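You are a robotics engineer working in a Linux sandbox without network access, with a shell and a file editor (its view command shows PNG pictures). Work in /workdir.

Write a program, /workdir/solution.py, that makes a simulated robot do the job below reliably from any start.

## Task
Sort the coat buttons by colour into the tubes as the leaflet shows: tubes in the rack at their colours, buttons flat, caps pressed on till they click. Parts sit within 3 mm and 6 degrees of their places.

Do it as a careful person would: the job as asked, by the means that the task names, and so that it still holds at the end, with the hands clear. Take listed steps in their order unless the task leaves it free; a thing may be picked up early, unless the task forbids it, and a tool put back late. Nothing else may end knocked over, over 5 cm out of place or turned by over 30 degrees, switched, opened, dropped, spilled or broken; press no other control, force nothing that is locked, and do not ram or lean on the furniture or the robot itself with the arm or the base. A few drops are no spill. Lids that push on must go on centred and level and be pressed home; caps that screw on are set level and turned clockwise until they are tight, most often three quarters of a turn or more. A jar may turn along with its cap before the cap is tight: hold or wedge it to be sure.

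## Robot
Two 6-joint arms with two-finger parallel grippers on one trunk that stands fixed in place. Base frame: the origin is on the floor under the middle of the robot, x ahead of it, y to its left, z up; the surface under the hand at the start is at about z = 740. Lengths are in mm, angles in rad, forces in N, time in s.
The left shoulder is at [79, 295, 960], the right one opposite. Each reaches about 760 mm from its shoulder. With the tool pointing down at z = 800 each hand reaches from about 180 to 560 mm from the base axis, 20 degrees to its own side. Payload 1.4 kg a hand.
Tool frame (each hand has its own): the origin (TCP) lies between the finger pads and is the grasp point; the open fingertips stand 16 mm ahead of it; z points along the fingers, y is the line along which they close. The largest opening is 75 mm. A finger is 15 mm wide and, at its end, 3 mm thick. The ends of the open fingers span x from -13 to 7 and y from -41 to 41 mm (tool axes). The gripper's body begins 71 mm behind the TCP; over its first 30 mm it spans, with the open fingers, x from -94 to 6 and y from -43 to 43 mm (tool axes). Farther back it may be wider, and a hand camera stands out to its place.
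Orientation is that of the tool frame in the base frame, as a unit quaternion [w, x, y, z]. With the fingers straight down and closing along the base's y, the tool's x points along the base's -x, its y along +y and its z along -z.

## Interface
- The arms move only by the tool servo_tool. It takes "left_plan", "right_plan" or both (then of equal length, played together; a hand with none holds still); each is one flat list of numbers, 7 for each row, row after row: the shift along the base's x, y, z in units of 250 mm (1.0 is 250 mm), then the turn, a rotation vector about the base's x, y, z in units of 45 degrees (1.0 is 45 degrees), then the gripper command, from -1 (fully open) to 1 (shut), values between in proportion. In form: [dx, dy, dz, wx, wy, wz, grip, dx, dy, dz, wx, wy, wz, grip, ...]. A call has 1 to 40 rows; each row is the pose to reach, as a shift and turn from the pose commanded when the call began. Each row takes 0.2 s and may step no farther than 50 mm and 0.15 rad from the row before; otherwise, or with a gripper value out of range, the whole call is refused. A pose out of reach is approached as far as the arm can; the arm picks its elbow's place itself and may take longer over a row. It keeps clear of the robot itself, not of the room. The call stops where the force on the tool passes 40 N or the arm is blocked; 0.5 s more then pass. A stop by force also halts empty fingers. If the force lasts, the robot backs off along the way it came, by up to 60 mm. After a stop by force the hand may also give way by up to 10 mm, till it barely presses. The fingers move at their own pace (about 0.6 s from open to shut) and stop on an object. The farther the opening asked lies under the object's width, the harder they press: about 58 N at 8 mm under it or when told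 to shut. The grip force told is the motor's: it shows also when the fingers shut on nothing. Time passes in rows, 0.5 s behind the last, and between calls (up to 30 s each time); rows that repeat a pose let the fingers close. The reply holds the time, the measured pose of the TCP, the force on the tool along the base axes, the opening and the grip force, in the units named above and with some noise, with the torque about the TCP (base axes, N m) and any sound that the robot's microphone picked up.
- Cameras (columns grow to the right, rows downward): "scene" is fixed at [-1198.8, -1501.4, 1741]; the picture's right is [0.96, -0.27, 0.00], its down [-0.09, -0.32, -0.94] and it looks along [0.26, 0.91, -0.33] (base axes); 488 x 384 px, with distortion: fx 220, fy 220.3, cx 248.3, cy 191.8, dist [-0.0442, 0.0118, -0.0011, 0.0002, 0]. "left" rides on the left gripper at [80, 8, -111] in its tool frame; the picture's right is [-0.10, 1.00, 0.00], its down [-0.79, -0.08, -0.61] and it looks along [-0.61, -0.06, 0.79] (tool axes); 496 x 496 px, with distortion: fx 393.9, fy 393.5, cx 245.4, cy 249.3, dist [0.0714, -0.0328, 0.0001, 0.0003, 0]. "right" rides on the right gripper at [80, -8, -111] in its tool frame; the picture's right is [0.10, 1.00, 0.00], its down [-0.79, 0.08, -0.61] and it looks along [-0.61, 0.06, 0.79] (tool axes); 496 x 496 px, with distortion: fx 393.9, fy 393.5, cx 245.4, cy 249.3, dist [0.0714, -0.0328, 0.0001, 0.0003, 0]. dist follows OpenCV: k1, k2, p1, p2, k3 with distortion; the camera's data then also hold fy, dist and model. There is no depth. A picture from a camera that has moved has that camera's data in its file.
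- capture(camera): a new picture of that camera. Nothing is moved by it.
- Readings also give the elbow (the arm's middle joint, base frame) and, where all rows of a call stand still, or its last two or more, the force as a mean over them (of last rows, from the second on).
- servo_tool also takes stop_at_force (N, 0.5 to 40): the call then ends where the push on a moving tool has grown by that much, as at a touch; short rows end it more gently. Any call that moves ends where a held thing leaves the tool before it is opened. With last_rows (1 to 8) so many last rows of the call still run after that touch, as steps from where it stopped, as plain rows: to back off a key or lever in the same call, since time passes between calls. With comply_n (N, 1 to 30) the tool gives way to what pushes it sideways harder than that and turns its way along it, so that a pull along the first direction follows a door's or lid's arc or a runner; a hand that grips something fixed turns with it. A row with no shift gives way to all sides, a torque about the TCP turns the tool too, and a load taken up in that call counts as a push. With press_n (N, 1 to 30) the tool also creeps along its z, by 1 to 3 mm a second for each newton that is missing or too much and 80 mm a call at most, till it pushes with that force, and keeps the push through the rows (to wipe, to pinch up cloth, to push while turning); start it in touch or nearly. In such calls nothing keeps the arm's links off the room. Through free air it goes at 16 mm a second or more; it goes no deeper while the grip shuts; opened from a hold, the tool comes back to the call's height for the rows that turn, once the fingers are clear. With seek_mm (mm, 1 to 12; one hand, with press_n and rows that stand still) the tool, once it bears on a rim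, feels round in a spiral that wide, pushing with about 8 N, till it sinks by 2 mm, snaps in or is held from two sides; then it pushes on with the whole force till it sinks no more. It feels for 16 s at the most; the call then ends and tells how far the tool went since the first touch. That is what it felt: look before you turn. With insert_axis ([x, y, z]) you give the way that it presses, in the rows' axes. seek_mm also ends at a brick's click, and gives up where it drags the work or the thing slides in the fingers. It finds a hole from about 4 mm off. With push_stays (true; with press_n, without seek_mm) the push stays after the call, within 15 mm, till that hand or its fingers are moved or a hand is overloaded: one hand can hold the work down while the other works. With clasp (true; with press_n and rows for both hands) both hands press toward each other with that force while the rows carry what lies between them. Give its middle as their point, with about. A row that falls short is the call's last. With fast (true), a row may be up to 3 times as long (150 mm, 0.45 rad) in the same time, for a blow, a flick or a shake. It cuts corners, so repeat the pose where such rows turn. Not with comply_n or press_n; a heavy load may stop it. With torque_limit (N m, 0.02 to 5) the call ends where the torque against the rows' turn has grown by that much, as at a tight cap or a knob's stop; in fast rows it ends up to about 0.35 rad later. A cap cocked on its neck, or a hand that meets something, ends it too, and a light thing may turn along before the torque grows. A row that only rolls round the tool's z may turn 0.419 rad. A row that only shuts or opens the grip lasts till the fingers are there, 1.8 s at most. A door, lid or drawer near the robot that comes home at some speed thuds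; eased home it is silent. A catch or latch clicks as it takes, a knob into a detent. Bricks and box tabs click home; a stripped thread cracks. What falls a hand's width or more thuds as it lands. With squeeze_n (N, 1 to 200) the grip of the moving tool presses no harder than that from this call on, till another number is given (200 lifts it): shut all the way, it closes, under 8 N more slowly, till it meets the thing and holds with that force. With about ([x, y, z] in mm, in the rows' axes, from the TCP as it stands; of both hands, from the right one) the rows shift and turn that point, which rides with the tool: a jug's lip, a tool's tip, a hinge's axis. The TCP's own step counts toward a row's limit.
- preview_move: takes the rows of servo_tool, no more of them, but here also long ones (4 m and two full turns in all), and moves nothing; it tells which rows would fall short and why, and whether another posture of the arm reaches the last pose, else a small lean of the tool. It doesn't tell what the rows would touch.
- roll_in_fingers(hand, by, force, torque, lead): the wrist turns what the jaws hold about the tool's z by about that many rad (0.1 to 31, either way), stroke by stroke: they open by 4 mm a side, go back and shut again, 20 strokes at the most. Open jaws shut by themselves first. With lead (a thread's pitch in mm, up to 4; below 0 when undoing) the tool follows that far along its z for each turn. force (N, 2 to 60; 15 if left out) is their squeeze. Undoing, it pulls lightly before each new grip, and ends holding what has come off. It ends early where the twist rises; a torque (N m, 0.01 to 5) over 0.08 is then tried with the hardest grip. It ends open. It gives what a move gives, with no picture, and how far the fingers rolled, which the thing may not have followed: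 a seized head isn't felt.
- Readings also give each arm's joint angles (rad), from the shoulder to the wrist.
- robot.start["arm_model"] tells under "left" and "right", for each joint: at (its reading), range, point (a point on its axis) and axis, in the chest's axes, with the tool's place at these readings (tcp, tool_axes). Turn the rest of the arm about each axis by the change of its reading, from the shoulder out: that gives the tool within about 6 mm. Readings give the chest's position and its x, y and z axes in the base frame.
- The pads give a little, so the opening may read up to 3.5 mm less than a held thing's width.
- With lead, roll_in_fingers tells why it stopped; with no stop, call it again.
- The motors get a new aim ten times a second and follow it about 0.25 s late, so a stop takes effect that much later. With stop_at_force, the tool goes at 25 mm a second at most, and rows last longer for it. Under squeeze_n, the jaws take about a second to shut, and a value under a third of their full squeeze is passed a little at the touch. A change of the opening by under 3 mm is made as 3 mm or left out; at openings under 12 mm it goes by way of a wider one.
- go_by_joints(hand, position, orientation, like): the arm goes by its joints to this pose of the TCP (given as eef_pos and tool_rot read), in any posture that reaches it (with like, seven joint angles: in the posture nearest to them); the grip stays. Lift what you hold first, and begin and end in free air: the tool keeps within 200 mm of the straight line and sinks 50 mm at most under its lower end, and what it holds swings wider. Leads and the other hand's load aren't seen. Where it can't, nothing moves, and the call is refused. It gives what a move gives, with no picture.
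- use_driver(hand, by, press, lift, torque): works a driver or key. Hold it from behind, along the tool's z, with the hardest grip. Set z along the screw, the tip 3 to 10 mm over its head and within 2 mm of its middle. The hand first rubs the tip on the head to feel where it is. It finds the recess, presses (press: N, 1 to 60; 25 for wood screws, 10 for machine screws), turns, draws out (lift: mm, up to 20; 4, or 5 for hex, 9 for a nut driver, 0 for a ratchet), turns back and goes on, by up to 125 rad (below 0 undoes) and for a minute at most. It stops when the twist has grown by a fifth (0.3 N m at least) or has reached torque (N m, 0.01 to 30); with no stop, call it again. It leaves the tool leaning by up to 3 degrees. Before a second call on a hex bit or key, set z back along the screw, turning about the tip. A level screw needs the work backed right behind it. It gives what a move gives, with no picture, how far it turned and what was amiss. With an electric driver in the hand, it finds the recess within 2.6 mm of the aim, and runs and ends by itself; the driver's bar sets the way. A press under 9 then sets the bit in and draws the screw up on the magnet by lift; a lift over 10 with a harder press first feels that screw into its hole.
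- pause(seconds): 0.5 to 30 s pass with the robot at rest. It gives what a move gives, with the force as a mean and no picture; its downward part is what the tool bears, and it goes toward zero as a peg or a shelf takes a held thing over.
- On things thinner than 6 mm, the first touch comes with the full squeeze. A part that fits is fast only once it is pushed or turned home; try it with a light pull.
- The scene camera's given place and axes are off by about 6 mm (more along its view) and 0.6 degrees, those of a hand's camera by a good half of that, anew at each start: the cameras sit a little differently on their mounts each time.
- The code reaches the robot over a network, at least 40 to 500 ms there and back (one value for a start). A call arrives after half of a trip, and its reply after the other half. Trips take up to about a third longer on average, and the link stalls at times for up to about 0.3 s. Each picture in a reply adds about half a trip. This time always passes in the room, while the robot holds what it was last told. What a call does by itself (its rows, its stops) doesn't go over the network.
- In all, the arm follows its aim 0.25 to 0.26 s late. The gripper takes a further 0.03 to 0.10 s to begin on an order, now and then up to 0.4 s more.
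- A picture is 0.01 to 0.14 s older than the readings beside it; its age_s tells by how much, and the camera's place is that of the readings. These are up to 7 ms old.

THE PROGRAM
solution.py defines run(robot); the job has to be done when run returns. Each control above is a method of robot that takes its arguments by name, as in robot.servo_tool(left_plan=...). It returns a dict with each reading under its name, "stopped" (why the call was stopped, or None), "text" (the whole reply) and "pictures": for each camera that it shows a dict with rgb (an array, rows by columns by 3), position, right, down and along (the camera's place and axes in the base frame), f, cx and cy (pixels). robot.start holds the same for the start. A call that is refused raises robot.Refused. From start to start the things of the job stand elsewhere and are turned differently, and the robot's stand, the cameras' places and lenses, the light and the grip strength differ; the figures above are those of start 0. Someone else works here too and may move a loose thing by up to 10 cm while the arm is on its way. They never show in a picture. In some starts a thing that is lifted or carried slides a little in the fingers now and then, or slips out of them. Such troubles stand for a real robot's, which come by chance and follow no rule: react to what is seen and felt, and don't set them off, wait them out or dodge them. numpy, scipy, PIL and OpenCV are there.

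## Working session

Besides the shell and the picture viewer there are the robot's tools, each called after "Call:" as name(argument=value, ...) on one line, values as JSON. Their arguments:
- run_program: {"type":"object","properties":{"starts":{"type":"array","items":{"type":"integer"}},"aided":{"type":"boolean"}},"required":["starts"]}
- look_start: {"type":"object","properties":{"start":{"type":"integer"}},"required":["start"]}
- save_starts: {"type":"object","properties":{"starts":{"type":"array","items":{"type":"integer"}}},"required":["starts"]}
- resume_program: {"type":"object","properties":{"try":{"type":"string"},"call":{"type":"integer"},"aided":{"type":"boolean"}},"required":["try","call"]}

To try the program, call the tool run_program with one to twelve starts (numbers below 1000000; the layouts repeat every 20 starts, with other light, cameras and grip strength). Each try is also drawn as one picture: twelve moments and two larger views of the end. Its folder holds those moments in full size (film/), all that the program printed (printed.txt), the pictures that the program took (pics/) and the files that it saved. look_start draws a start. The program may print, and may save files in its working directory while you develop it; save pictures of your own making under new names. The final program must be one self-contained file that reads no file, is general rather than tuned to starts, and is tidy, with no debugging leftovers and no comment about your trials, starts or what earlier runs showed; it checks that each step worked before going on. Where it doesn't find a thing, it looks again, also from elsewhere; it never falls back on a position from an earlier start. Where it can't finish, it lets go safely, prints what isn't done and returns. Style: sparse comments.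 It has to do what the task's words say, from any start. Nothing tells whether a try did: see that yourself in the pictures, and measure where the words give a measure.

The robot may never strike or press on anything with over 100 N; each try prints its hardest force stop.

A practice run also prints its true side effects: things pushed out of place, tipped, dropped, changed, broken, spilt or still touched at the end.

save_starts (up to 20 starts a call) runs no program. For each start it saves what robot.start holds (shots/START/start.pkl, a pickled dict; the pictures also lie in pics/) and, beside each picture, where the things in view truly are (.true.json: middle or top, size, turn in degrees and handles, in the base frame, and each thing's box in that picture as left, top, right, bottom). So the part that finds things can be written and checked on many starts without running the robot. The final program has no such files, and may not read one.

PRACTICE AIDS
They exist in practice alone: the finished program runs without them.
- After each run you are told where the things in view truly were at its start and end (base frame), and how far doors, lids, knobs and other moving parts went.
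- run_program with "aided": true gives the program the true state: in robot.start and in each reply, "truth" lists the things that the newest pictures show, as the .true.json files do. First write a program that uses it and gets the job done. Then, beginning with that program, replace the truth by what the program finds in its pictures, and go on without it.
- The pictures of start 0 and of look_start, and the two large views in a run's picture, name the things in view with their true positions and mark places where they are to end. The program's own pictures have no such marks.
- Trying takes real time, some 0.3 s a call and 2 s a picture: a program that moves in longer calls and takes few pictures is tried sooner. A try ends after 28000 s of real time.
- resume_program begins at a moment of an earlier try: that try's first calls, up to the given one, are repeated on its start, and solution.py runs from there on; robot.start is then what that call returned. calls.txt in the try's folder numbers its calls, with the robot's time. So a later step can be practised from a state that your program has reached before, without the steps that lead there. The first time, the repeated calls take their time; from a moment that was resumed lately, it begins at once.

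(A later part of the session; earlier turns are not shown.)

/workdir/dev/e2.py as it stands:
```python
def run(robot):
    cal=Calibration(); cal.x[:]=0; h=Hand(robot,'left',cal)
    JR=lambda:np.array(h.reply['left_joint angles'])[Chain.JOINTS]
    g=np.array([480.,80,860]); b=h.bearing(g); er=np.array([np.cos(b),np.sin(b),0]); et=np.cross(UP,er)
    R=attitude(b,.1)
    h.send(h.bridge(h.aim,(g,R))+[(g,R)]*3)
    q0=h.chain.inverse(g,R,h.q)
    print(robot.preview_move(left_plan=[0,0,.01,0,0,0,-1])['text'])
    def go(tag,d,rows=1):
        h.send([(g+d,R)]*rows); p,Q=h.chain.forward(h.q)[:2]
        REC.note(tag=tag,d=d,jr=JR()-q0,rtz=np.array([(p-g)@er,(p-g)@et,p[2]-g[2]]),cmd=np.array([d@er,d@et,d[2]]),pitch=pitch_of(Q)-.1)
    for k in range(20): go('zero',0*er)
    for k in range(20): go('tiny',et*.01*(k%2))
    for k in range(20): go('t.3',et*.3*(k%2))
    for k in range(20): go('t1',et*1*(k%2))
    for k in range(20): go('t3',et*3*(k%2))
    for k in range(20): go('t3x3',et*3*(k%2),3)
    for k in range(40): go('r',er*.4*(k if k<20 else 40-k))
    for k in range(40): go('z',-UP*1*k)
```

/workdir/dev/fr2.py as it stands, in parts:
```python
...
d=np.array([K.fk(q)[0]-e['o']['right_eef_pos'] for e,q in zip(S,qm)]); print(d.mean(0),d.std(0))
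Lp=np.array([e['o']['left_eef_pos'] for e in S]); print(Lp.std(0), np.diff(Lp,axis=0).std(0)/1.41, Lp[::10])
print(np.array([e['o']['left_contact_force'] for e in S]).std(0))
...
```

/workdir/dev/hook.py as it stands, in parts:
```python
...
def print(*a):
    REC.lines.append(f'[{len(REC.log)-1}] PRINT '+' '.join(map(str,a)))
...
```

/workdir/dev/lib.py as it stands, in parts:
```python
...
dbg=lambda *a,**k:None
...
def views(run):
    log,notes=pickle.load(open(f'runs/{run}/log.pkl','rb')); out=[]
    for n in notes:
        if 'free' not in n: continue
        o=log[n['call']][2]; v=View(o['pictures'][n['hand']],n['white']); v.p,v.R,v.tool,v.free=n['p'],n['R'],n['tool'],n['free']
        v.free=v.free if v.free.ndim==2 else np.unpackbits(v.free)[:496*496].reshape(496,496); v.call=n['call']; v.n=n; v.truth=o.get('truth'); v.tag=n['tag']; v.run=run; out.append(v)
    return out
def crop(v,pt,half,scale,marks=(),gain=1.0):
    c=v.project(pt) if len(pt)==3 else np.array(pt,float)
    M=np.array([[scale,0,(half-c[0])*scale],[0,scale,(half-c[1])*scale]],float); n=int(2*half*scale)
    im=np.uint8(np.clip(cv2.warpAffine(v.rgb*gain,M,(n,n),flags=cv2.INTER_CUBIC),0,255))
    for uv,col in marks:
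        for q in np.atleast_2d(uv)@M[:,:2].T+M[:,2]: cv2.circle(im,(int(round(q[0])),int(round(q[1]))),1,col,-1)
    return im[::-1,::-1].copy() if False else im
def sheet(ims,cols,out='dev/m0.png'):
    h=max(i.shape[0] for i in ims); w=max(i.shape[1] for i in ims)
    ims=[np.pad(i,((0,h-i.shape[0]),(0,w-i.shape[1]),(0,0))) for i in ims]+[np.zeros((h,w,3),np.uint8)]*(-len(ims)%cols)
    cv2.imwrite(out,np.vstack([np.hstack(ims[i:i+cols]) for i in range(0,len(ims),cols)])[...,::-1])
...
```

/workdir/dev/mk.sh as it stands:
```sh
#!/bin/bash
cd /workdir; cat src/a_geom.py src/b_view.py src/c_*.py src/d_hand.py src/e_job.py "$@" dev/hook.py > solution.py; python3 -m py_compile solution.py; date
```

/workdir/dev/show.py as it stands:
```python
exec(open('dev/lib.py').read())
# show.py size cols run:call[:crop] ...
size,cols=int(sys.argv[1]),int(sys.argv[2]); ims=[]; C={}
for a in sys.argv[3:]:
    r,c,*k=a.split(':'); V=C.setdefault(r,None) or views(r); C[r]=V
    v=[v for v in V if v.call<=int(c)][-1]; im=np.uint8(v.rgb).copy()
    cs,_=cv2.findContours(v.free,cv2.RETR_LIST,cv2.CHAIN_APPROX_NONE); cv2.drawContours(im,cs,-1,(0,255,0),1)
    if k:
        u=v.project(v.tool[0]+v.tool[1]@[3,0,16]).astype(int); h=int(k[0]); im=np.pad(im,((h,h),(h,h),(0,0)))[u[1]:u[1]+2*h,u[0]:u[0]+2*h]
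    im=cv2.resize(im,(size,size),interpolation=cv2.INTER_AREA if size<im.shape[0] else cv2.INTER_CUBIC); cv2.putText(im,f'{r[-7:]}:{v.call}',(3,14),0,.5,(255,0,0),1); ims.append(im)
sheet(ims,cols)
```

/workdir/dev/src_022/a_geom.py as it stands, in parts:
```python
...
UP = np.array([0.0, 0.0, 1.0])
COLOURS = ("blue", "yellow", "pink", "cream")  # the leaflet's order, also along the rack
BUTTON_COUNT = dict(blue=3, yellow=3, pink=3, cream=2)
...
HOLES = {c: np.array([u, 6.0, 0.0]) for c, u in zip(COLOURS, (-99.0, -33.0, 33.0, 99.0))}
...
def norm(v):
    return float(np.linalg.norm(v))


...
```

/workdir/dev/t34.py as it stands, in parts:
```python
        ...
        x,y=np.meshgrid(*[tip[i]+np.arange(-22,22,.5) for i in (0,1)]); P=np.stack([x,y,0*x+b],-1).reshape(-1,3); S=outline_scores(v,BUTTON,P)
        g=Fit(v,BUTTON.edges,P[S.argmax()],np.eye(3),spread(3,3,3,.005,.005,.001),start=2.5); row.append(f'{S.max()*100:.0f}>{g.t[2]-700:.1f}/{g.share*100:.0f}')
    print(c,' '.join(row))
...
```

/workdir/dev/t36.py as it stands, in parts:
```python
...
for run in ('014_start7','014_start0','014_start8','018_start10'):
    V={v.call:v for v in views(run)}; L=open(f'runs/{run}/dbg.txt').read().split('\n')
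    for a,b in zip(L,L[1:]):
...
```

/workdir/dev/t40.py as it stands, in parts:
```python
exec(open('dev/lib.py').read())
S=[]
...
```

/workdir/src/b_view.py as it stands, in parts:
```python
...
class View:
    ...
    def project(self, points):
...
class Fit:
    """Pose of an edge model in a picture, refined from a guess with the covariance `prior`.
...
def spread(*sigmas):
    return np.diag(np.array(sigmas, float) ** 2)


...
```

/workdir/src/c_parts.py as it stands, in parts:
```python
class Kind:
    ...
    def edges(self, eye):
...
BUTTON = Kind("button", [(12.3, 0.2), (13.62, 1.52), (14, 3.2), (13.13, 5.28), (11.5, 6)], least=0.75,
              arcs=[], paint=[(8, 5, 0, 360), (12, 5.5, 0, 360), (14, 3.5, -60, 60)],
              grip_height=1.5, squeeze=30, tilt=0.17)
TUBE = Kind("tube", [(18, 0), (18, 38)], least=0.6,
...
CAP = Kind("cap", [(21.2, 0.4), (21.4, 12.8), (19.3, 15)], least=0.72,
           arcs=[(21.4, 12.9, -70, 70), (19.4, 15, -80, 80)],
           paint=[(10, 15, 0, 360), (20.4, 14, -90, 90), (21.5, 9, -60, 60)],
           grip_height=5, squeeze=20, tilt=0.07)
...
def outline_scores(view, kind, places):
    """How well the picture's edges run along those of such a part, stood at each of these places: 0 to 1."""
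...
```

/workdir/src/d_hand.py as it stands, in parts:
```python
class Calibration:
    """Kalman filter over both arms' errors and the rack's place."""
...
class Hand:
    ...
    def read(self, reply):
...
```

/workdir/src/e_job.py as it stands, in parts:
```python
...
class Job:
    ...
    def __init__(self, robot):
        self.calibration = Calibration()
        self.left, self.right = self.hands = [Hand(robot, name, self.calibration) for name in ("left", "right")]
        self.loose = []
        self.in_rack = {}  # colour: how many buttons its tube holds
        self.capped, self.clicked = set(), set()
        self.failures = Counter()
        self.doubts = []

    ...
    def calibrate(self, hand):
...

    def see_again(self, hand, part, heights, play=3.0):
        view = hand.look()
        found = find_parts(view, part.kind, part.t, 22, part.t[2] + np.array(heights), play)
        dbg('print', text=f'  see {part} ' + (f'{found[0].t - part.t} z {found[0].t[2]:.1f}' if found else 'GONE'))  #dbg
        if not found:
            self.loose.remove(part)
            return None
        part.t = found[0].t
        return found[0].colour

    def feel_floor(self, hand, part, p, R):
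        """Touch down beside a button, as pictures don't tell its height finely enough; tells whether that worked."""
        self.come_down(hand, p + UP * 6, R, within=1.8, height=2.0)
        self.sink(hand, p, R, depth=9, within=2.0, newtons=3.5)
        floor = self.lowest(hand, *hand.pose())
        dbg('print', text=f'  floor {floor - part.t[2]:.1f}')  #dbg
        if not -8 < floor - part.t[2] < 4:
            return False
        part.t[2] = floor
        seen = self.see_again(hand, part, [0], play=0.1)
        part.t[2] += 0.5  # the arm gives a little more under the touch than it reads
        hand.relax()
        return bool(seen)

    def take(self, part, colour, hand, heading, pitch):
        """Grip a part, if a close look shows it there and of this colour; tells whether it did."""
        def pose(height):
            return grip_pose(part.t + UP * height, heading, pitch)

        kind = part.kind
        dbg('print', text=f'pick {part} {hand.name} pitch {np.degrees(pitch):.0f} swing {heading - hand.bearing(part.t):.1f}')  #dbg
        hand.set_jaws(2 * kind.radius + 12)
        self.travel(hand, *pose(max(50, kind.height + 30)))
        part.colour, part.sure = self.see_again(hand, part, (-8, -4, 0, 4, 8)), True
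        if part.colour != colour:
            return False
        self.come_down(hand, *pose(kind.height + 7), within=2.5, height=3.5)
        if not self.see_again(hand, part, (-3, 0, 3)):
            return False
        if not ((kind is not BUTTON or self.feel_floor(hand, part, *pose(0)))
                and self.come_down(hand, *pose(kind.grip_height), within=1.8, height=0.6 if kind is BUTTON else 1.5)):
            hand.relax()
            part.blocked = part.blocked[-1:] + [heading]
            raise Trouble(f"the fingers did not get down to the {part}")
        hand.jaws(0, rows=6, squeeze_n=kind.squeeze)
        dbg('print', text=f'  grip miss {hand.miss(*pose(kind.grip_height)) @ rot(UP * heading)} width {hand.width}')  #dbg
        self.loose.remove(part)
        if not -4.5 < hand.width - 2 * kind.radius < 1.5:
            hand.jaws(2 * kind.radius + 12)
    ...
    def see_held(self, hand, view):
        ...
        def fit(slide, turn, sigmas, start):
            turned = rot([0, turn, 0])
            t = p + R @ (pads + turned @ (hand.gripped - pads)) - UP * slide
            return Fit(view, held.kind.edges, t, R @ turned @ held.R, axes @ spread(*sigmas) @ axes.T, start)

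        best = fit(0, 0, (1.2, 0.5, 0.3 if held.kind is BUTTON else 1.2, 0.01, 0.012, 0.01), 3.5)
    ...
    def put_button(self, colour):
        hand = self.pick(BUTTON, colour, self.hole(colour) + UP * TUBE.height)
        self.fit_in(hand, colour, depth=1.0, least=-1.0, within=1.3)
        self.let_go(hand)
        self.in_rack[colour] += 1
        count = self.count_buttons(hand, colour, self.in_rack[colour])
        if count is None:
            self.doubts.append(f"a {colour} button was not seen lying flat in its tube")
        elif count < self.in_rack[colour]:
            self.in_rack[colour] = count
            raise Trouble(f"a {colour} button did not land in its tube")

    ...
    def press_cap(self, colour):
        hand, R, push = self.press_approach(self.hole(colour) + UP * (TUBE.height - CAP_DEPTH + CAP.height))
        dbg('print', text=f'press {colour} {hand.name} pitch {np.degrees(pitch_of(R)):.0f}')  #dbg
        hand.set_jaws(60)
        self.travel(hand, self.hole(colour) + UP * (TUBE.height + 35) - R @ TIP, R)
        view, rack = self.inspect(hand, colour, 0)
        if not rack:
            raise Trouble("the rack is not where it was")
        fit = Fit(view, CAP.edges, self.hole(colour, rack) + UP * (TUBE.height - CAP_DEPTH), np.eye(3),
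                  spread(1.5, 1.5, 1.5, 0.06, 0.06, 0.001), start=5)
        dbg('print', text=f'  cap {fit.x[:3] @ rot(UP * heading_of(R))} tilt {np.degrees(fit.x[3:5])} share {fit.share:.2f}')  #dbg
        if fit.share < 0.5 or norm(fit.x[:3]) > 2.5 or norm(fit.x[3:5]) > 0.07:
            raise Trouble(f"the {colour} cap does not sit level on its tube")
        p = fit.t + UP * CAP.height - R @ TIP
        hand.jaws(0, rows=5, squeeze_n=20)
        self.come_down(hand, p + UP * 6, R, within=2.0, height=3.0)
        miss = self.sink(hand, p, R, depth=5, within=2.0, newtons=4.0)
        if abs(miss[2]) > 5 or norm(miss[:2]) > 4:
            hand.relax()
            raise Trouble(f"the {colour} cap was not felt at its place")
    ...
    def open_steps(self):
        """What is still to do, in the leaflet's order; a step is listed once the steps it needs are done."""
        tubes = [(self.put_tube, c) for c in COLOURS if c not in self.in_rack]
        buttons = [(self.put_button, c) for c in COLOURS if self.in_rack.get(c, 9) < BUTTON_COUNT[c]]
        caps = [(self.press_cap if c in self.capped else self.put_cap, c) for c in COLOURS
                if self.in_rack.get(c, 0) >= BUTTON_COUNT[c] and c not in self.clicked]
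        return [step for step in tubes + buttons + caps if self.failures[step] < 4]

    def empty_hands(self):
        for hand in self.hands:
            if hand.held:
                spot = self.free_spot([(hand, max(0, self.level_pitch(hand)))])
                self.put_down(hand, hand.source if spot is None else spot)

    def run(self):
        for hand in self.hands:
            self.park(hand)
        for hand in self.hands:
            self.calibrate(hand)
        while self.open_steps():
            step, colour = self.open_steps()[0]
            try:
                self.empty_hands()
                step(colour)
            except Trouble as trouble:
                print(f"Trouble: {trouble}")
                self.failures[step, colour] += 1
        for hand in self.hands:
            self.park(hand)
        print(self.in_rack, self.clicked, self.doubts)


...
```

```bash
cd /workdir && awk -F'[][]' '$2>=672 && $2<=700' runs/024_start8/dbg.txt | cut -c1-130 | tail -11; cat > dev/t41.py <<'E'
exec(open('dev/lib.py').read())
ims=[]
for run,cs in (('023_start14',(695,699)),('023_start10',(1377,1381)),('024_start8',(677,681))):
  V=views(run)
  for c in cs:
    v=[v for v in V if v.call<=c][-1]; tip=v.tool[0]+v.tool[1]@[3,0,16]; row=[]; fits=[]
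    for b in np.arange(730,753,3.):
        x,y=np.meshgrid(*[tip[i]+np.arange(-22,22,1.) for i in (0,1)]); P=np.stack([x,y,0*x+b],-1).reshape(-1,3); S=outline_scores(v,BUTTON,P)
        g=Fit(v,BUTTON.edges,P[S.argmax()],np.eye(3),spread(3,3,3,.005,.005,.001),start=2.5); row.append(f'{S.max()*100:.0f}>{g.t[2]-700:.1f}/{g.share*100:.0f}'); fits.append(g)
    print(v.call,' '.join(row)); t=max(fits,key=lambda f:f.share).t
    ims.append(crop(v,t+UP*3,50,3.6,[(v.project(BUTTON.edges(v.p-t)[0][::3]+t),(0,255,0))])[::-1,::-1].copy())
sheet(ims,3)
log,notes=pickle.load(open('runs/023_start10/log.pkl','rb'))
for i in range(915,922):
    n,kw,o=log[i]; print(i,n,np.round(np.array(kw.get('left_plan',[0]*7))[-7:][:3]*250,1),len(kw.get('left_plan',[]))//7,o.get('t'),o.get('left_eef_pos'))
E
python3 dev/t41.py
```

```text
[673] pick cream button left pitch 0 swing 0.0
[676]   see cream button [ 4.6 -3.1 -9.6] z 734.0
[680]   see cream button [ 1.1 -0.6  0.2] z 734.2
[684]     down n 5 low 1.4 end [3.2 1.4 6.1] maxN 6.1
[686]     sink 7.4 7.5 7.3 | xy [-2.5 -0.0] worst [0.0 0.0] N 9.0
[686]   floor 7.2
[687] PRINT Trouble: the fingers did not get down to the cream button
[689] pick cream button left pitch 0 swing 0.6
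[693]   see cream button [-6.6  2.1  9.7] z 743.9
[696]   see cream button [-0.3 -0.2  0.1] z 744.0
695 92>31.7/77 95>33.0/80 97>35.3/82 97>40.6/73 97>42.8/70 97>46.0/81 96>46.4/80 90>46.9/77
699 84>30.4/66 85>31.6/64 87>36.8/67 96>41.3/69 97>46.3/96 98>46.6/96 98>46.8/96 97>47.0/96
1377 96>28.8/74 96>33.5/57 96>36.8/59 93>37.6/73 84>44.0/86 77>46.7/56 85>47.8/54 86>51.3/48
1381 91>28.9/56 94>33.0/44 92>37.4/51 86>40.4/50 76>43.2/96 78>45.3/44 77>48.7/47 77>50.9/48
676 97>31.2/70 98>32.6/76 97>34.2/79 97>41.7/68 97>43.3/78 96>44.0/78 93>45.3/77 90>48.2/66
680 86>31.5/70 95>32.6/74 97>36.8/68 96>43.7/94 97>44.0/96 97>44.2/96 96>44.5/96 80>44.9/96
915 servo_tool [-0.2  0.7 -1.9] 1 1017.7 [572.6, 381.6, 763.7]
916 servo_tool [-0.4  0.8 -1.9] 1 1018.7 [572.4, 381.8, 763.7]
917 capture [0 0 0] 0 None None
918 servo_tool [ 4.6 -5.3 15.3] 2 1020.2 [573.2, 381.3, 765.0]
919 servo_tool [0.2 2.4 0.8] 1 1021.1 [572.7, 381.5, 764.5]
920 servo_tool [0. 0. 0.] 6 1024.5 [574.3, 383.4, 770.5]
921 servo_tool [0. 0. 0.] 3 1026.0 [574.1, 383.5, 770.4]
```

View /workdir/dev/m0.png

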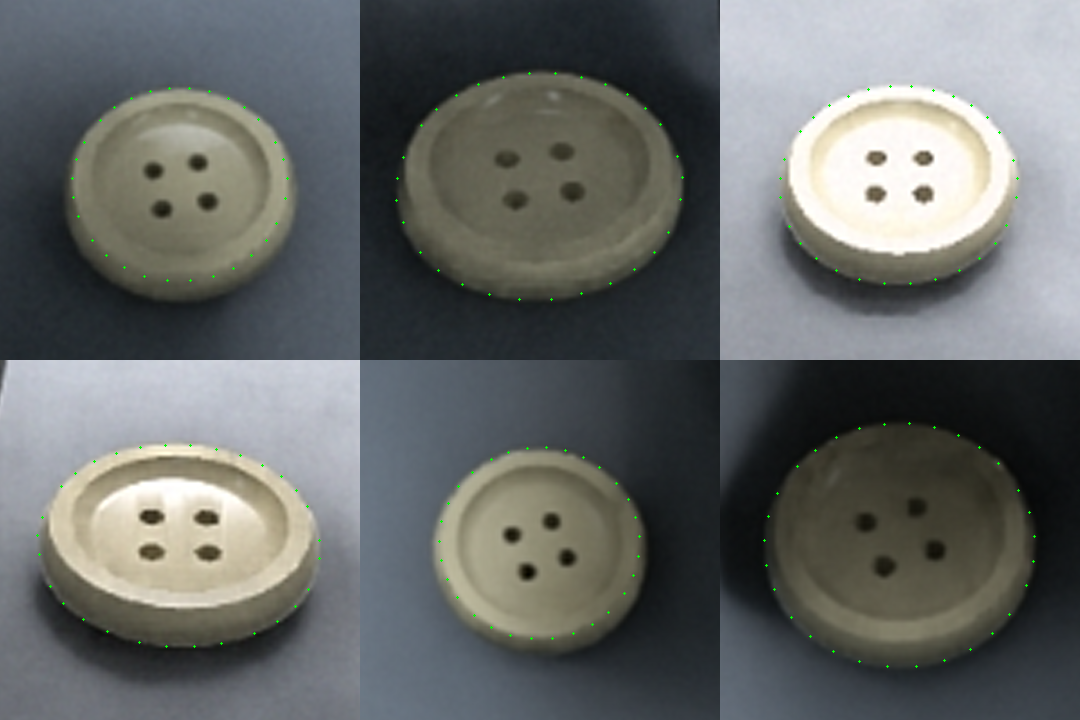

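```bash
cd /workdir && python3 dev/show.py 400 3 023_start10:907 023_start10:917 023_start10:926; python3 - <<'E'
exec(open('/workdir/dev/lib.py').read())
log,notes=pickle.load(open('runs/023_start10/log.pkl','rb'))
last=None
for i,(n,kw,o) in enumerate(log):
    for t in o.get('truth') or []:
        if t['name']=='coat button tray' and t['centre']!=last: print(i,t['centre'],t['yaw'],end='; '); last=t['centre']
print()
for i in range(912,922):
    n,kw,o=log[i]; print(i,n,o.get('left_eef_pos'),o.get('left_contact_force'),o.get('left_joint angles'),o.get('left_width'))
E
```

```text
0 [489.0, 318.0, 746.0] -87.0; 288 [489.0, 317.0, 746.0] -87.0; 328 [488.0, 316.0, 746.0] -86.0; 407 [488.0, 315.0, 746.0] -86.0; 479 [489.0, 312.0, 746.0] -86.0; 967 [488.0, 311.0, 746.0] -86.0; 1010 [489.0, 311.0, 746.0] -86.0; 1014 [489.0, 309.0, 746.0] -86.0; 1244 [493.0, 310.0, 746.0] -86.0; 1248 [493.0, 309.0, 746.0] -86.0; 1286 [494.0, 310.0, 746.0] -86.0; 1288 [495.0, 308.0, 746.0] -86.0; 
912 servo_tool [572.6, 381.1, 764.1] [-1.3, -1.4, 2.7] [-0.166, 1.047, 0.0, 1.112, 0.665, 1.559, 0.061] 39.7
913 servo_tool [572.5, 381.3, 763.8] [-3.3, -2.5, 2.0] [-0.166, 1.047, 0.0, 1.112, 0.665, 1.559, 0.061] 39.7
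914 servo_tool [572.5, 381.6, 763.7] [-5.8, -2.4, 3.5] [-0.168, 1.047, 0.0, 1.112, 0.665, 1.56, 0.063] 39.7
915 servo_tool [572.6, 381.6, 763.7] [-3.0, -0.9, 4.0] [-0.168, 1.049, 0.0, 1.112, 0.665, 1.559, 0.063] 39.6
916 servo_tool [572.4, 381.8, 763.7] [-2.2, -2.4, 3.7] [-0.168, 1.049, 0.0, 1.112, 0.665, 1.559, 0.063] 39.6
917 capture None None None None
918 servo_tool [573.2, 381.3, 765.0] [6.8, 0.2, 0.9] [-0.168, 1.045, 0.0, 1.11, 0.665, 1.555, 0.061] 39.7
919 servo_tool [572.7, 381.5, 764.5] [-3.0, -0.7, 0.0] [-0.168, 1.045, 0.0, 1.112, 0.667, 1.557, 0.063] 39.7
920 servo_tool [574.3, 383.4, 770.5] [1.2, 0.2, 0.3] [-0.169, 1.047, 0.0, 1.084, 0.695, 1.559, 0.063] 0.0
921 servo_tool [574.1, 383.5, 770.4] [-2.2, -0.8, 0.9] [-0.171, 1.047, 0.0, 1.084, 0.695, 1.557, 0.061] 40.0
```

View /workdir/dev/m0.png

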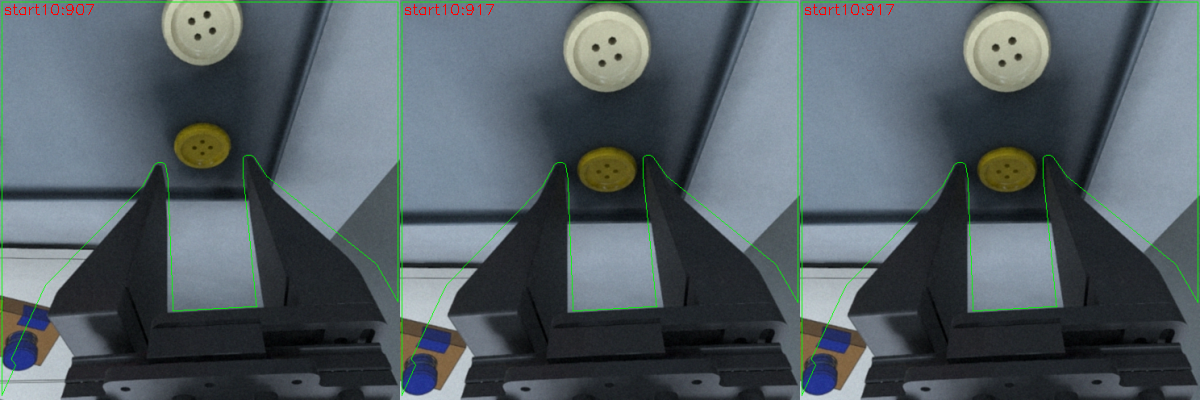

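```bash
cd /workdir && grep -h "  cap \[" runs/02[13]_*/dbg.txt | cut -c1-70 | sed 's/  */ /g' | paste - - | head -12; cat > dev/t42.py <<'E'
exec(open('dev/lib.py').read())
ims=[]
for run in sorted(glob.glob('runs/023_*')):
  run=run[5:]; V={v.call:v for v in views(run)}; L=open(f'runs/{run}/dbg.txt').read().split('\n')
  for a,b in zip(L,L[1:]+['']):
    if 'press cream' in a:
        c=[int(l[1:l.index(']')]) for l in L[L.index(a):] if '  cap [' in l][0]; v=V[c]; t,R=v.n['rack']
        t0=t+R@HOLES['cream']+UP*(38-12-8.7)
        f=Fit(v,CAP.edges,t0,np.eye(3),spread(1.5,1.5,1.5,.06,.06,.001),start=5); uv=v.project(CAP.edges((v.p-f.t)@f.R)[0]@f.R.T+f.t)
        print(run,c,f.share)
        ims.append(crop(v,f.t+UP*8,80,2.2,[(uv[f.on_edge][::2],(0,255,0)),(uv[~f.on_edge][::2],(255,0,0))])[::-1,::-1].copy())
sheet(ims,3)
E
python3 dev/t42.py
```

```text
[911] cap [-0.2 -0.1 -0.1] tilt [0.9 0.3] share 0.78	[1008] cap [-0.5 -0.3 0.0] tilt [-1.2 0.3] share 0.74
[1079] cap [-0.2 -0.2 -0.0] tilt [-0.2 -0.3] share 0.79	[995] cap [-0.4 -0.5 0.9] tilt [0.9 0.6] share 0.85
[1617] cap [-0.9 0.8 0.5] tilt [0.5 0.4] share 0.81	[1676] cap [-0.8 -1.1 0.3] tilt [-0.5 0.1] share 0.76
[1730] cap [0.2 0.1 0.6] tilt [ 0.2 -0.4] share 0.82	[826] cap [-0.4 -0.1 0.2] tilt [ 0.7 -0.2] share 0.79
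[882] cap [-1.0 0.0 0.6] tilt [0.3 0.9] share 0.90	[964] cap [-0.8 -0.3 0.4] tilt [ 0.5 -0.1] share 0.71
[1023] cap [-0.5 0.4 1.0] tilt [ 0.2 -0.1] share 0.58	[1439] cap [-1.3 -0.2 0.5] tilt [-0.0 0.2] share 0.81
[1493] cap [-0.4 -0.7 1.0] tilt [-0.4 0.2] share 0.87	[1544] cap [-0.4 0.5 0.5] tilt [-0.5 0.6] share 0.80
[1595] cap [ 0.0 -0.0 0.7] tilt [ 0.1 -0.0] share 0.74	[915] cap [-0.0 -0.6 0.1] tilt [ 1.5 -1.2] share 0.88
[980] cap [-0.4 -0.3 0.5] tilt [ 0.9 -0.8] share 0.77	[1063] cap [-1.0 0.0 0.4] tilt [ 0.5 -0.4] share 0.66
[1115] cap [-0.6 0.1 0.2] tilt [-0.9 0.2] share 0.43	[1120] cap [-0.9 0.5 1.4] tilt [ 0.5 -0.4] share 0.53
023_start10 1730 0.82
023_start14 1023 0.5866666666666667
023_start3 1595 0.74
023_start6 1115 0.44
023_start6 1120 0.5533333333333333
```

View /workdir/dev/m0.png

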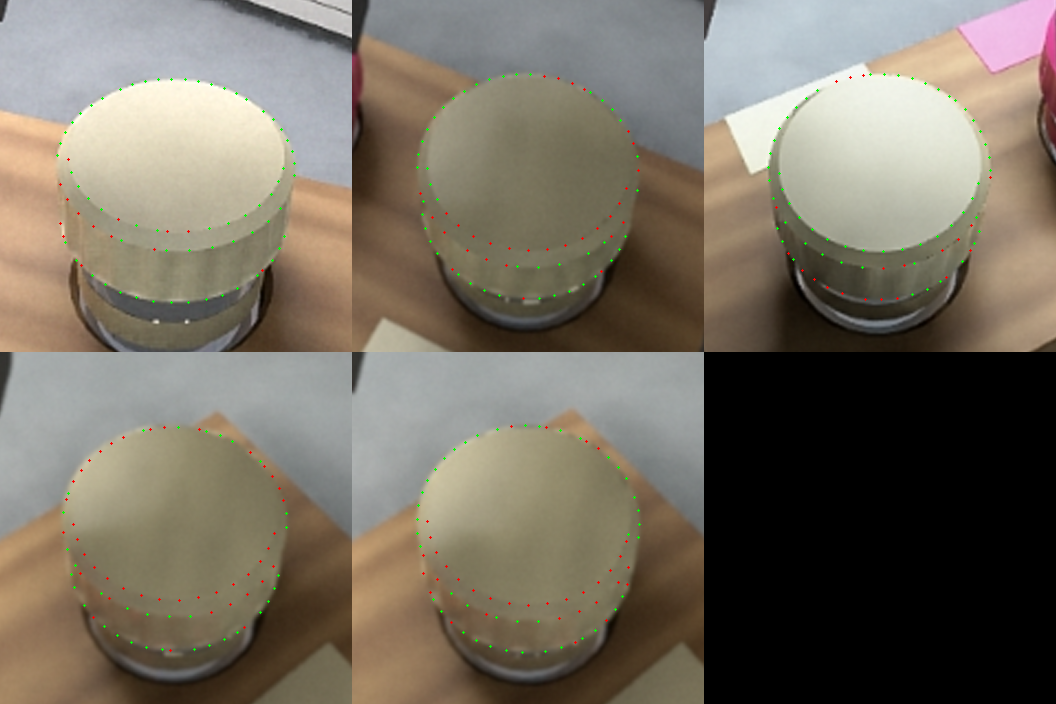

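```bash
cd /workdir && python3 - <<'E'
def sub(f,a,b):
    s=open(f).read(); assert s.count(a)==1,(f,a,s.count(a)); open(f,'w').write(s.replace(a,b))
def between(f,a,b,new):
    s=open(f).read(); i=s.index(a); j=s.index(b,i) if b else len(s); open(f,'w').write(s[:i]+new+s[j:])
c,d,e='src/c_parts.py','src/d_hand.py','src/e_job.py'
sub(c,'grip_height=1.5','grip_height=1.1')
sub(e,"if not -8 < floor - part.t[2] < 4:","if not -8 < floor - part.t[2] < 6:")
sub(e,"self.see_again(hand, part, (-8, -4, 0, 4, 8)), True","self.see_again(hand, part, (-3, 0, 3), play=1.0), True")
sub(e,"if not self.see_again(hand, part, (-3, 0, 3)):","if not self.see_again(hand, part, (-6, -3, 0, 3, 6, 9), play=3.0):")
sub(e,"def see_again(self, hand, part, heights, play=3.0):","def see_again(self, hand, part, heights, play):")
sub(e,"height=0.6 if kind is BUTTON else 1.5","height=0.7 if kind is BUTTON else 1.5")
sub(e,"depth=1.0, least=-1.0, within=1.3","depth=0.5, least=-1.8, within=2.2")
sub(e,"spread(1.5, 1.5, 1.5, 0.06, 0.06, 0.001), start=5)","spread(1.5, 1.5, 1.5, 0.06, 0.06, 0.001), start=5, faint=0.55)")
sub(e,"if fit.share < 0.5 or norm(fit.x[:3]) > 2.5","if fit.share < 0.45 or norm(fit.x[:3]) > 2.8")
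sub(e,"R @ turned @ held.R, axes @ spread(*sigmas) @ axes.T, start)","R @ turned @ held.R, axes @ spread(*sigmas) @ axes.T, start, faint=0.55)")
sub(e,"return Fit(view, held.kind.edges, t, R @ turned","return Fit(view, held.kind.edges, t,\n                       R @ turned")
between(e,'    def run(self):',None,'''    def attempt(self, step, *arguments):
        """Tells whether the step went through."""
        try:
            step(*arguments)
            return True
        except (Trouble, self.robot.Refused) as trouble:
            print(f"Trouble: {trouble}")
            return False

    def prepare(self):
        for hand in self.hands:
            if not hand.calibrated:
                self.calibrate(hand)

    def take_step(self, step, colour):
        self.empty_hands()
        step(colour)

    def report(self):
        missing = [f"the {c} tube is not in the rack" for c in COLOURS if c not in self.in_rack]
        missing += [f"the {c} tube has {self.in_rack.get(c, 0)} of its {n} buttons" for c, n in BUTTON_COUNT.items()
                    if self.in_rack.get(c, 0) != n]
        missing += [f"the {c} cap has not clicked" for c in COLOURS if c not in self.clicked]
        print("Not done: " + "; ".join(missing + self.doubts) if missing or self.doubts else "Done.")

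    def run(self):
        ready = any(self.attempt(self.prepare) for _ in range(3))
        while ready and self.open_steps():
            step = self.open_steps()[0]
            if not self.attempt(self.take_step, *step):
                self.failures[step] += 1
        self.attempt(self.empty_hands)
        self.attempt(self.look_over, self.left, 300, 130, 1020, -0.6, 0.15)
        self.report()


def run(robot):
    Job(robot).run()
''')
sub(e,'''        self.calibration = Calibration()
        self.left''','''        self.robot, self.calibration = robot, Calibration()
        self.left''')
E
cat > dev/sum.py <<'E'
import sys,glob,pickle,re,numpy as np
for d in sorted(glob.glob(f'/workdir/runs/{sys.argv[1]}_start*'),key=lambda d:int(d.split('start')[-1])):
    try: L=open(d+'/dbg.txt').read().split('\n')
    except: print(d,'no dbg'); continue
    snaps=sum('HEARD' in l and 'snap' in l for l in L)
    bad=[l for l in L if re.search('TRUTH.* t([3-9]|[0-9][0-9]+)(;|$)',l)]
    print(d.split('/')[-1],'picks',sum(' pick ' in l for l in L),'relays',sum(' relay ' in l for l in L),'snaps',snaps,'notin',sum('NOT IN' in l for l in L),'wide',sum(' wide ' in l for l in L),'gone',sum('GONE' in l for l in L),'tilted',len(bad),L[-2][:90])
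    out=[re.sub(r'PRINT Trouble: |HEARD ','',l)[:110] for l in L[:-2] if re.search('PRINT|STOP|HEARD|no plan',l) and 'snap' not in l]
    for l in out[:int(sys.argv[2]) if len(sys.argv)>2 else 8]: print('   ',l)
E
dev/mk.sh
```

```text
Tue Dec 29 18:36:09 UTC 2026
```

Call:
run_program(starts=[20,21,22,24,25,27,32,33], aided=true)

```text
start 20: the program ran to its end; ended at 1294 s after 1248 calls; force stops 0; side effects: none; picture: runs/025_start20/film.png
truly, at the start (base frame, mm): tube rack middle [520.0, 23.0, 752.0], turned -86.0 degrees; blue-banded tube middle [518.0, -250.0, 763.0], turned -91.0 degrees; coat button middle [359.0, 248.0, 747.0], turned -89.0 degrees; yellow-banded tube middle [374.0, -247.0, 763.0], turned -91.0 degrees; coat button middle [538.0, 356.0, 747.0], turned -46.0 degrees; coat button middle [389.0, 301.0, 747.0], turned -50.0 degrees; coat button middle [477.0, 243.0, 747.0], turned -10.0 degrees; coat button middle [365.0, 359.0, 747.0], turned -36.0 degrees; coat button middle [530.0, 243.0, 747.0], turned -47.0 degrees; cream-banded tube middle [446.0, -249.0, 763.0], turned -91.0 degrees; coat button middle [481.0, 357.0, 747.0], turned -70.0 degrees; coat button middle [418.0, 243.0, 747.0], turned -91.0 degrees; tube cap middle [372.0, -318.0, 751.0], turned -91.0 degrees; tube cap middle [516.0, -321.0, 751.0], turned -91.0 degrees; coat button tray middle [447.0, 301.0, 746.0], turned -92.0 degrees; tube tray middle [481.0, -285.0, 746.0], turned -91.0 degrees
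truly, at the end (base frame, mm): tube rack middle [521.0, 23.0, 752.0], turned -86.0 degrees; blue-banded tube middle [518.0, 122.0, 771.0], turned -15.0 degrees; coat button middle [518.0, 123.0, 759.0], turned -106.0 degrees; coat button middle [519.0, 123.0, 765.0], turned -103.0 degrees; yellow-banded tube middle [524.0, 56.0, 771.0], turned -62.0 degrees; coat button middle [524.0, 55.0, 765.0], turned -76.0 degrees; pink-banded tube middle [530.0, -10.0, 771.0], turned -65.0 degrees; coat button middle [529.0, -9.0, 759.0], turned -102.0 degrees; coat button middle [531.0, -10.0, 771.0], turned -79.0 degrees; coat button middle [531.0, -10.0, 765.0], turned -66.0 degrees; cream-banded tube middle [535.0, -76.0, 771.0], turned -72.0 degrees; coat button middle [534.0, -75.0, 765.0], turned -166.0 degrees; coat button middle [534.0, -76.0, 759.0], turned -159.0 degrees; tube cap middle [518.0, 122.0, 788.0], turned -1.0 degrees; tube cap middle [524.0, 56.0, 788.0], turned -51.0 degrees; tube cap middle [530.0, -10.0, 788.0], turned -56.0 degrees

start 21: the program ran to its end; ended at 1087 s after 909 calls; force stops 0; side effects: none; picture: runs/025_start21/film.png
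truly, at the start (base frame, mm): tube rack middle [380.0, 105.0, 752.0], turned 67.0 degrees; blue-banded tube middle [462.0, -172.0, 763.0], turned -108.0 degrees; coat button middle [357.0, 449.0, 747.0], turned -33.0 degrees; coat button middle [447.0, 399.0, 747.0], turned -84.0 degrees; coat button middle [305.0, 337.0, 747.0], turned -85.0 degrees; yellow-banded tube middle [325.0, -128.0, 763.0], turned -108.0 degrees; coat button middle [477.0, 458.0, 747.0], turned -42.0 degrees; coat button middle [332.0, 392.0, 747.0], turned -46.0 degrees; coat button middle [424.0, 340.0, 747.0], turned -5.0 degrees; coat button middle [303.0, 448.0, 747.0], turned -31.0 degrees; coat button middle [388.0, 397.0, 747.0], turned -42.0 degrees; coat button middle [477.0, 345.0, 747.0], turned -43.0 degrees; cream-banded tube middle [393.0, -150.0, 763.0], turned -108.0 degrees; coat button middle [419.0, 454.0, 747.0], turned -66.0 degrees; coat button middle [365.0, 336.0, 747.0], turned -87.0 degrees; tube cap middle [372.0, -218.0, 751.0], turned -108.0 degrees
truly, at the end (base frame, mm): tube rack middle [380.0, 105.0, 752.0], turned 67.0 degrees; blue-banded tube middle [335.0, 16.0, 771.0], turned -75.0 degrees; coat button middle [334.0, 16.0, 765.0], turned -143.0 degrees; yellow-banded tube middle [361.0, 77.0, 771.0], turned -89.0 degrees; pink-banded tube middle [387.0, 138.0, 771.0], turned -66.0 degrees; cream-banded tube middle [412.0, 199.0, 771.0], turned -69.0 degrees; tube cap middle [335.0, 16.0, 788.0], turned -72.0 degrees; tube cap middle [361.0, 77.0, 788.0], turned -59.0 degrees; tube cap middle [387.0, 138.0, 788.0], turned -93.0 degrees; tube cap middle [412.0, 199.0, 788.0], turned -22.0 degrees; tube tray middle [417.0, -195.0, 746.0],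 turned -108.0 degrees; leaflet middle [646.0, 173.0, 873.0], turned -90.0 degrees; coat button tray middle [389.0, 395.0, 746.0], turned -88.0 degrees

start 22: the program ran to its end; ended at 1578 s after 1122 calls; force stops 0; side effects: none; picture: runs/025_start22/film.png
truly, at the start (base frame, mm): tube rack middle [507.0, 105.0, 752.0], turned -24.0 degrees; blue-banded tube middle [557.0, -127.0, 763.0], turned -73.0 degrees; coat button middle [432.0, 399.0, 747.0], turned -5.0 degrees; coat button middle [535.0, 397.0, 747.0], turned -56.0 degrees; coat button middle [438.0, 276.0, 747.0], turned -57.0 degrees; yellow-banded tube middle [419.0, -169.0, 763.0], turned -73.0 degrees; coat button middle [533.0, 463.0, 747.0], turned -14.0 degrees; coat button middle [586.0, 362.0, 747.0], turned -16.0 degrees; cream-banded tube middle [488.0, -148.0, 763.0], turned -73.0 degrees; coat button middle [484.0, 432.0, 747.0], turned -38.0 degrees; tube cap middle [509.0, -216.0, 751.0], turned -73.0 degrees; tube cap middle [440.0, -237.0, 751.0], turned -73.0 degrees; coat button tray middle [485.0, 367.0, 746.0], turned -60.0 degrees; tube tray middle [533.0, -172.0, 746.0], turned -73.0 degrees
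truly, at the end (base frame, mm): tube rack middle [508.0, 104.0, 752.0], turned -23.0 degrees; blue-banded tube middle [419.0, 149.0, 771.0], turned -41.0 degrees; yellow-banded tube middle [480.0, 123.0, 771.0], turned -23.0 degrees; coat button middle [481.0, 122.0, 765.0], turned -1.0 degrees; pink-banded tube middle [541.0, 96.0, 771.0], turned -53.0 degrees; coat button middle [541.0, 95.0, 765.0], turned -54.0 degrees; cream-banded tube middle [602.0, 70.0, 771.0], turned -26.0 degrees; coat button middle [602.0, 70.0, 765.0], turned -109.0 degrees; tube cap middle [419.0, 149.0, 788.0], turned -31.0 degrees; tube cap middle [480.0, 123.0, 788.0], turned -39.0 degrees; tube cap middle [541.0, 96.0, 788.0], turned -12.0 degrees; tube cap middle [602.0, 70.0, 788.0], turned -14.0 degrees; tube tray middle [533.0, -172.0, 746.0], turned -73.0 degrees; coat button tray middle [495.0, 358.0, 746.0], turned -63.0 degrees

start 24: the program ran to its end; ended at 1035 s after 951 calls; force stops 0; side effects: none; picture: runs/025_start24/film.png
truly, at the start (base frame, mm): tube rack middle [430.0, -36.0, 752.0], turned -120.0 degrees; coat button middle [326.0, 304.0, 747.0], turned -29.0 degrees; coat button middle [420.0, 261.0, 747.0], turned -80.0 degrees; coat button middle [283.0, 188.0, 747.0], turned -81.0 degrees; yellow-banded tube middle [411.0, -285.0, 763.0], turned -96.0 degrees; coat button middle [445.0, 322.0, 747.0], turned -37.0 degrees; coat button middle [305.0, 246.0, 747.0], turned -42.0 degrees; coat button middle [401.0, 201.0, 747.0], turned -1.0 degrees; coat button middle [361.0, 255.0, 747.0], turned -37.0 degrees; coat button middle [453.0, 209.0, 747.0], turned -39.0 degrees; cream-banded tube middle [483.0, -292.0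, 763.0], turned -96.0 degrees; coat button middle [388.0, 314.0, 747.0], turned -61.0 degrees; coat button middle [342.0, 192.0, 747.0], turned -83.0 degrees; tube cap middle [476.0, -362.0, 751.0], turned -96.0 degrees; tube cap middle [619.0, -376.0, 751.0], turned -96.0 degrees; tube cap middle [404.0, -355.0, 751.0], turned -96.0 degrees
truly, at the end (base frame, mm): tube rack middle [430.0, -36.0, 752.0], turned -120.0 degrees; blue-banded tube middle [484.0, 48.0, 771.0], turned -61.0 degrees; coat button middle [484.0, 49.0, 765.0], turned -106.0 degrees; coat button middle [482.0, 48.0, 759.0], turned -69.0 degrees; yellow-banded tube middle [451.0, -10.0, 771.0], turned -62.0 degrees; coat button middle [450.0, -8.0, 759.0], turned -39.0 degrees; coat button middle [450.0, -9.0, 765.0], turned -21.0 degrees; pink-banded tube middle [419.0, -67.0, 771.0], turned -62.0 degrees; coat button middle [420.0, -66.0, 771.0], turned -17.0 degrees; coat button middle [419.0, -67.0, 765.0], turned -76.0 degrees; coat button middle [419.0, -66.0, 759.0], turned -74.0 degrees; cream-banded tube middle [386.0, -124.0, 771.0], turned -73.0 degrees; coat button middle [386.0, -125.0, 759.0], turned -99.0 degrees; coat button middle [386.0, -125.0, 765.0], turned -102.0 degrees; tube cap middle [484.0, 48.0, 788.0], turned -49.0 degrees; tube cap middle [451.0, -10.0, 788.0], turned -53.0 degrees

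start 25: the program ran to its end; ended at 2329 s after 2189 calls; force stops 0; side effects: none; picture: runs/025_start25/film.png
truly, at the start (base frame, mm): tube rack middle [437.0, 3.0, 752.0], turned -81.0 degrees; blue-banded tube middle [393.0, -262.0, 763.0], turned -107.0 degrees; coat button middle [339.0, 330.0, 747.0], turned -29.0 degrees; coat button middle [432.0, 286.0, 747.0], turned -80.0 degrees; coat button middle [294.0, 214.0, 747.0], turned -81.0 degrees; yellow-banded tube middle [255.0, -219.0, 763.0], turned -107.0 degrees; coat button middle [457.0, 346.0, 747.0], turned -38.0 degrees; coat button middle [317.0, 271.0, 747.0], turned -42.0 degrees; coat button middle [412.0, 225.0, 747.0], turned -2.0 degrees; pink-banded tube middle [461.0, -284.0, 763.0], turned -107.0 degrees; coat button middle [373.0, 280.0, 747.0], turned -38.0 degrees; coat button middle [465.0, 233.0, 747.0], turned -40.0 degrees; cream-banded tube middle [324.0, -241.0, 763.0], turned -107.0 degrees; coat button middle [400.0, 339.0, 747.0], turned -62.0 degrees; coat button middle [353.0, 217.0, 747.0], turned -83.0 degrees; tube cap middle [303.0, -309.0, 751.0], turned -107.0 degrees
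truly, at the end (base frame, mm): tube rack middle [436.0, 5.0, 752.0], turned -81.0 degrees; blue-banded tube middle [427.0, 104.0, 771.0], turned -65.0 degrees; coat button middle [428.0, 104.0, 765.0], turned -61.0 degrees; yellow-banded tube middle [437.0, 39.0, 771.0], turned -132.0 degrees; coat button middle [438.0, 40.0, 765.0], turned -72.0 degrees; pink-banded tube middle [447.0, -26.0, 771.0], turned -75.0 degrees; cream-banded tube middle [457.0, -91.0, 771.0], turned -99.0 degrees; coat button middle [457.0, -91.0, 765.0], turned -120.0 degrees; coat button middle [457.0, -91.0, 759.0], turned -122.0 degrees; tube cap middle [427.0, 104.0, 788.0], turned -79.0 degrees; tube cap middle [437.0, 39.0, 788.0], turned -49.0 degrees; tube cap middle [447.0, -26.0, 788.0], turned -76.0 degrees; tube cap middle [340.0, -101.0, 747.0], turned -68.0 degrees; tube tray middle [348.0, -286.0, 746.0], turned -107.0 degrees; coat button tray middle [378.0, 265.0, 746.0], turned -85.0 degrees; leaflet middle [642.0, 40.0, 873.0], turned -90.0 degrees

start 27: the program ran to its end; ended at 1180 s after 914 calls; force stops 0; side effects: none; picture: runs/025_start27/film.png
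truly, at the start (base frame, mm): tube rack middle [359.0, 63.0, 752.0], turned 49.0 degrees; blue-banded tube middle [396.0, -165.0, 763.0], turned -91.0 degrees; coat button middle [348.0, 392.0, 747.0], turned -40.0 degrees; coat button middle [431.0, 332.0, 747.0], turned -91.0 degrees; coat button middle [283.0, 286.0, 747.0], turned -91.0 degrees; yellow-banded tube middle [252.0, -162.0, 763.0], turned -91.0 degrees; coat button middle [467.0, 387.0, 747.0], turned -48.0 degrees; coat button middle [316.0, 338.0, 747.0], turned -53.0 degrees; coat button middle [401.0, 276.0, 747.0], turned -12.0 degrees; pink-banded tube middle [468.0, -166.0, 763.0], turned -91.0 degrees; coat button middle [294.0, 397.0, 747.0], turned -38.0 degrees; coat button middle [373.0, 337.0, 747.0], turned -48.0 degrees; coat button middle [454.0, 274.0, 747.0], turned -50.0 degrees; cream-banded tube middle [324.0, -163.0, 763.0], turned -91.0 degrees; coat button middle [410.0, 390.0, 747.0], turned -72.0 degrees; coat button middle [342.0, 279.0, 747.0], turned -94.0 degrees
truly, at the end (base frame, mm): tube rack middle [359.0, 63.0, 752.0], turned 49.0 degrees; blue-banded tube middle [288.0, -7.0, 771.0], turned -67.0 degrees; coat button middle [288.0, -7.0, 765.0], turned -178.0 degrees; yellow-banded tube middle [332.0, 43.0, 771.0], turned -75.0 degrees; pink-banded tube middle [375.0, 92.0, 771.0], turned -55.0 degrees; cream-banded tube middle [324.0, -163.0, 763.0], turned -91.0 degrees; tube cap middle [288.0, -7.0, 788.0], turned -51.0 degrees; tube cap middle [332.0, 43.0, 788.0], turned -47.0 degrees; tube cap middle [375.0, 92.0, 788.0], turned -110.0 degrees; tube cap middle [395.0, -236.0, 751.0], turned -91.0 degrees; tube tray middle [360.0, -200.0, 746.0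], turned -91.0 degrees; coat button tray middle [376.0, 330.0, 746.0], turned -94.0 degrees; leaflet middle [642.0, 90.0, 873.0], turned -90.0 degrees

start 32: the program ran to its end; ended at 1143 s after 1055 calls; force stops 0; side effects: none; picture: runs/025_start32/film.png
truly, at the start (base frame, mm): tube rack middle [469.0, -7.0, 752.0], turned 167.0 degrees; blue-banded tube middle [457.0, -265.0, 763.0], turned -88.0 degrees; coat button middle [405.0, 265.0, 747.0], turned -40.0 degrees; coat button middle [489.0, 205.0, 747.0], turned -91.0 degrees; coat button middle [340.0, 160.0, 747.0], turned -92.0 degrees; yellow-banded tube middle [313.0, -270.0, 763.0], turned -88.0 degrees; coat button middle [525.0, 260.0, 747.0], turned -48.0 degrees; coat button middle [373.0, 212.0, 747.0], turned -53.0 degrees; coat button middle [458.0, 149.0, 747.0], turned -12.0 degrees; coat button middle [351.0, 271.0, 747.0], turned -38.0 degrees; coat button middle [430.0, 210.0, 747.0], turned -49.0 degrees; coat button middle [511.0, 147.0, 747.0], turned -50.0 degrees; cream-banded tube middle [385.0, -268.0, 763.0], turned -88.0 degrees; coat button middle [467.0, 263.0, 747.0], turned -73.0 degrees; coat button middle [399.0, 152.0, 747.0], turned -94.0 degrees; tube cap middle [387.0, -339.0, 751.0], turned -88.0 degrees
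truly, at the end (base frame, mm): tube rack middle [469.0, -7.0, 752.0], turned 167.0 degrees; blue-banded tube middle [565.0, -35.0, 771.0], turned -65.0 degrees; coat button middle [565.0, -36.0, 771.0], turned -110.0 degrees; coat button middle [565.0, -36.0, 765.0], turned -165.0 degrees; coat button middle [564.0, -34.0, 759.0], turned -159.0 degrees; yellow-banded tube middle [500.0, -20.0, 771.0], turned -61.0 degrees; coat button middle [499.0, -20.0, 759.0], turned -82.0 degrees; coat button middle [501.0, -21.0, 765.0], turned -75.0 degrees; coat button middle [500.0, -20.0, 771.0], turned -26.0 degrees; pink-banded tube middle [436.0, -6.0, 771.0], turned -54.0 degrees; coat button middle [435.0, -7.0, 765.0], turned -27.0 degrees; cream-banded tube middle [370.0, 8.0, 771.0], turned -48.0 degrees; coat button middle [371.0, 8.0, 765.0], turned -106.0 degrees; tube cap middle [565.0, -35.0, 788.0], turned -53.0 degrees; tube cap middle [500.0, -20.0, 788.0], turned -51.0 degrees; tube cap middle [436.0, -6.0, 788.0], turned -41.0 degrees

start 33: the program ran to its end; ended at 1042 s after 1050 calls; force stops 0; side effects: none; picture: runs/025_start33/film.png
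truly, at the start (base frame, mm): tube rack middle [445.0, -32.0, 752.0], turned 139.0 degrees; blue-banded tube middle [450.0, -328.0, 763.0], turned -115.0 degrees; coat button middle [372.0, 297.0, 747.0], turned -49.0 degrees; coat button middle [446.0, 224.0, 747.0], turned -100.0 degrees; coat button middle [292.0, 203.0, 747.0], turned -101.0 degrees; yellow-banded tube middle [319.0, -267.0, 763.0], turned -115.0 degrees; coat button middle [490.0, 273.0, 747.0], turned -58.0 degrees; coat button middle [332.0, 249.0, 747.0], turned -62.0 degrees; coat button middle [407.0, 174.0, 747.0], turned -21.0 degrees; pink-banded tube middle [515.0, -358.0, 763.0], turned -115.0 degrees; coat button middle [388.0, 238.0, 747.0], turned -58.0 degrees; coat button middle [459.0, 164.0, 747.0], turned -59.0 degrees; cream-banded tube middle [385.0, -297.0, 763.0], turned -115.0 degrees; coat button middle [433.0, 285.0, 747.0], turned -82.0 degrees; coat button middle [349.0, 186.0, 747.0], turned -103.0 degrees; coat button tray middle [389.0, 237.0, 746.0], turned -104.0 degrees
truly, at the end (base frame, mm): tube rack middle [445.0, -33.0, 752.0], turned 139.0 degrees; blue-banded tube middle [516.0, -102.0, 771.0], turned -87.0 degrees; coat button middle [517.0, -102.0, 771.0], turned -133.0 degrees; coat button middle [517.0, -101.0, 759.0], turned -154.0 degrees; yellow-banded tube middle [300.0, -299.0, 762.0], turned 150.0 degrees; coat button middle [493.0, 272.0, 747.0], turned -57.0 degrees; coat button middle [411.0, 173.0, 747.0], turned -21.0 degrees; pink-banded tube middle [416.0, -15.0, 771.0], turned -68.0 degrees; cream-banded tube middle [366.0, 28.0, 771.0], turned -58.0 degrees; coat button middle [366.0, 27.0, 765.0], turned -95.0 degrees; tube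 cap middle [516.0, -102.0, 788.0], turned -79.0 degrees; tube cap middle [485.0, -422.0, 751.0], turned -115.0 degrees; tube cap middle [416.0, -15.0, 788.0], turned -31.0 degrees; tube cap middle [366.0, 28.0, 788.0], turned -54.0 degrees; tube tray middle [402.0, -345.0, 746.0], turned -115.0 degrees; coat button tray middle [394.0, 235.0, 746.0], turned -103.0 degrees
```

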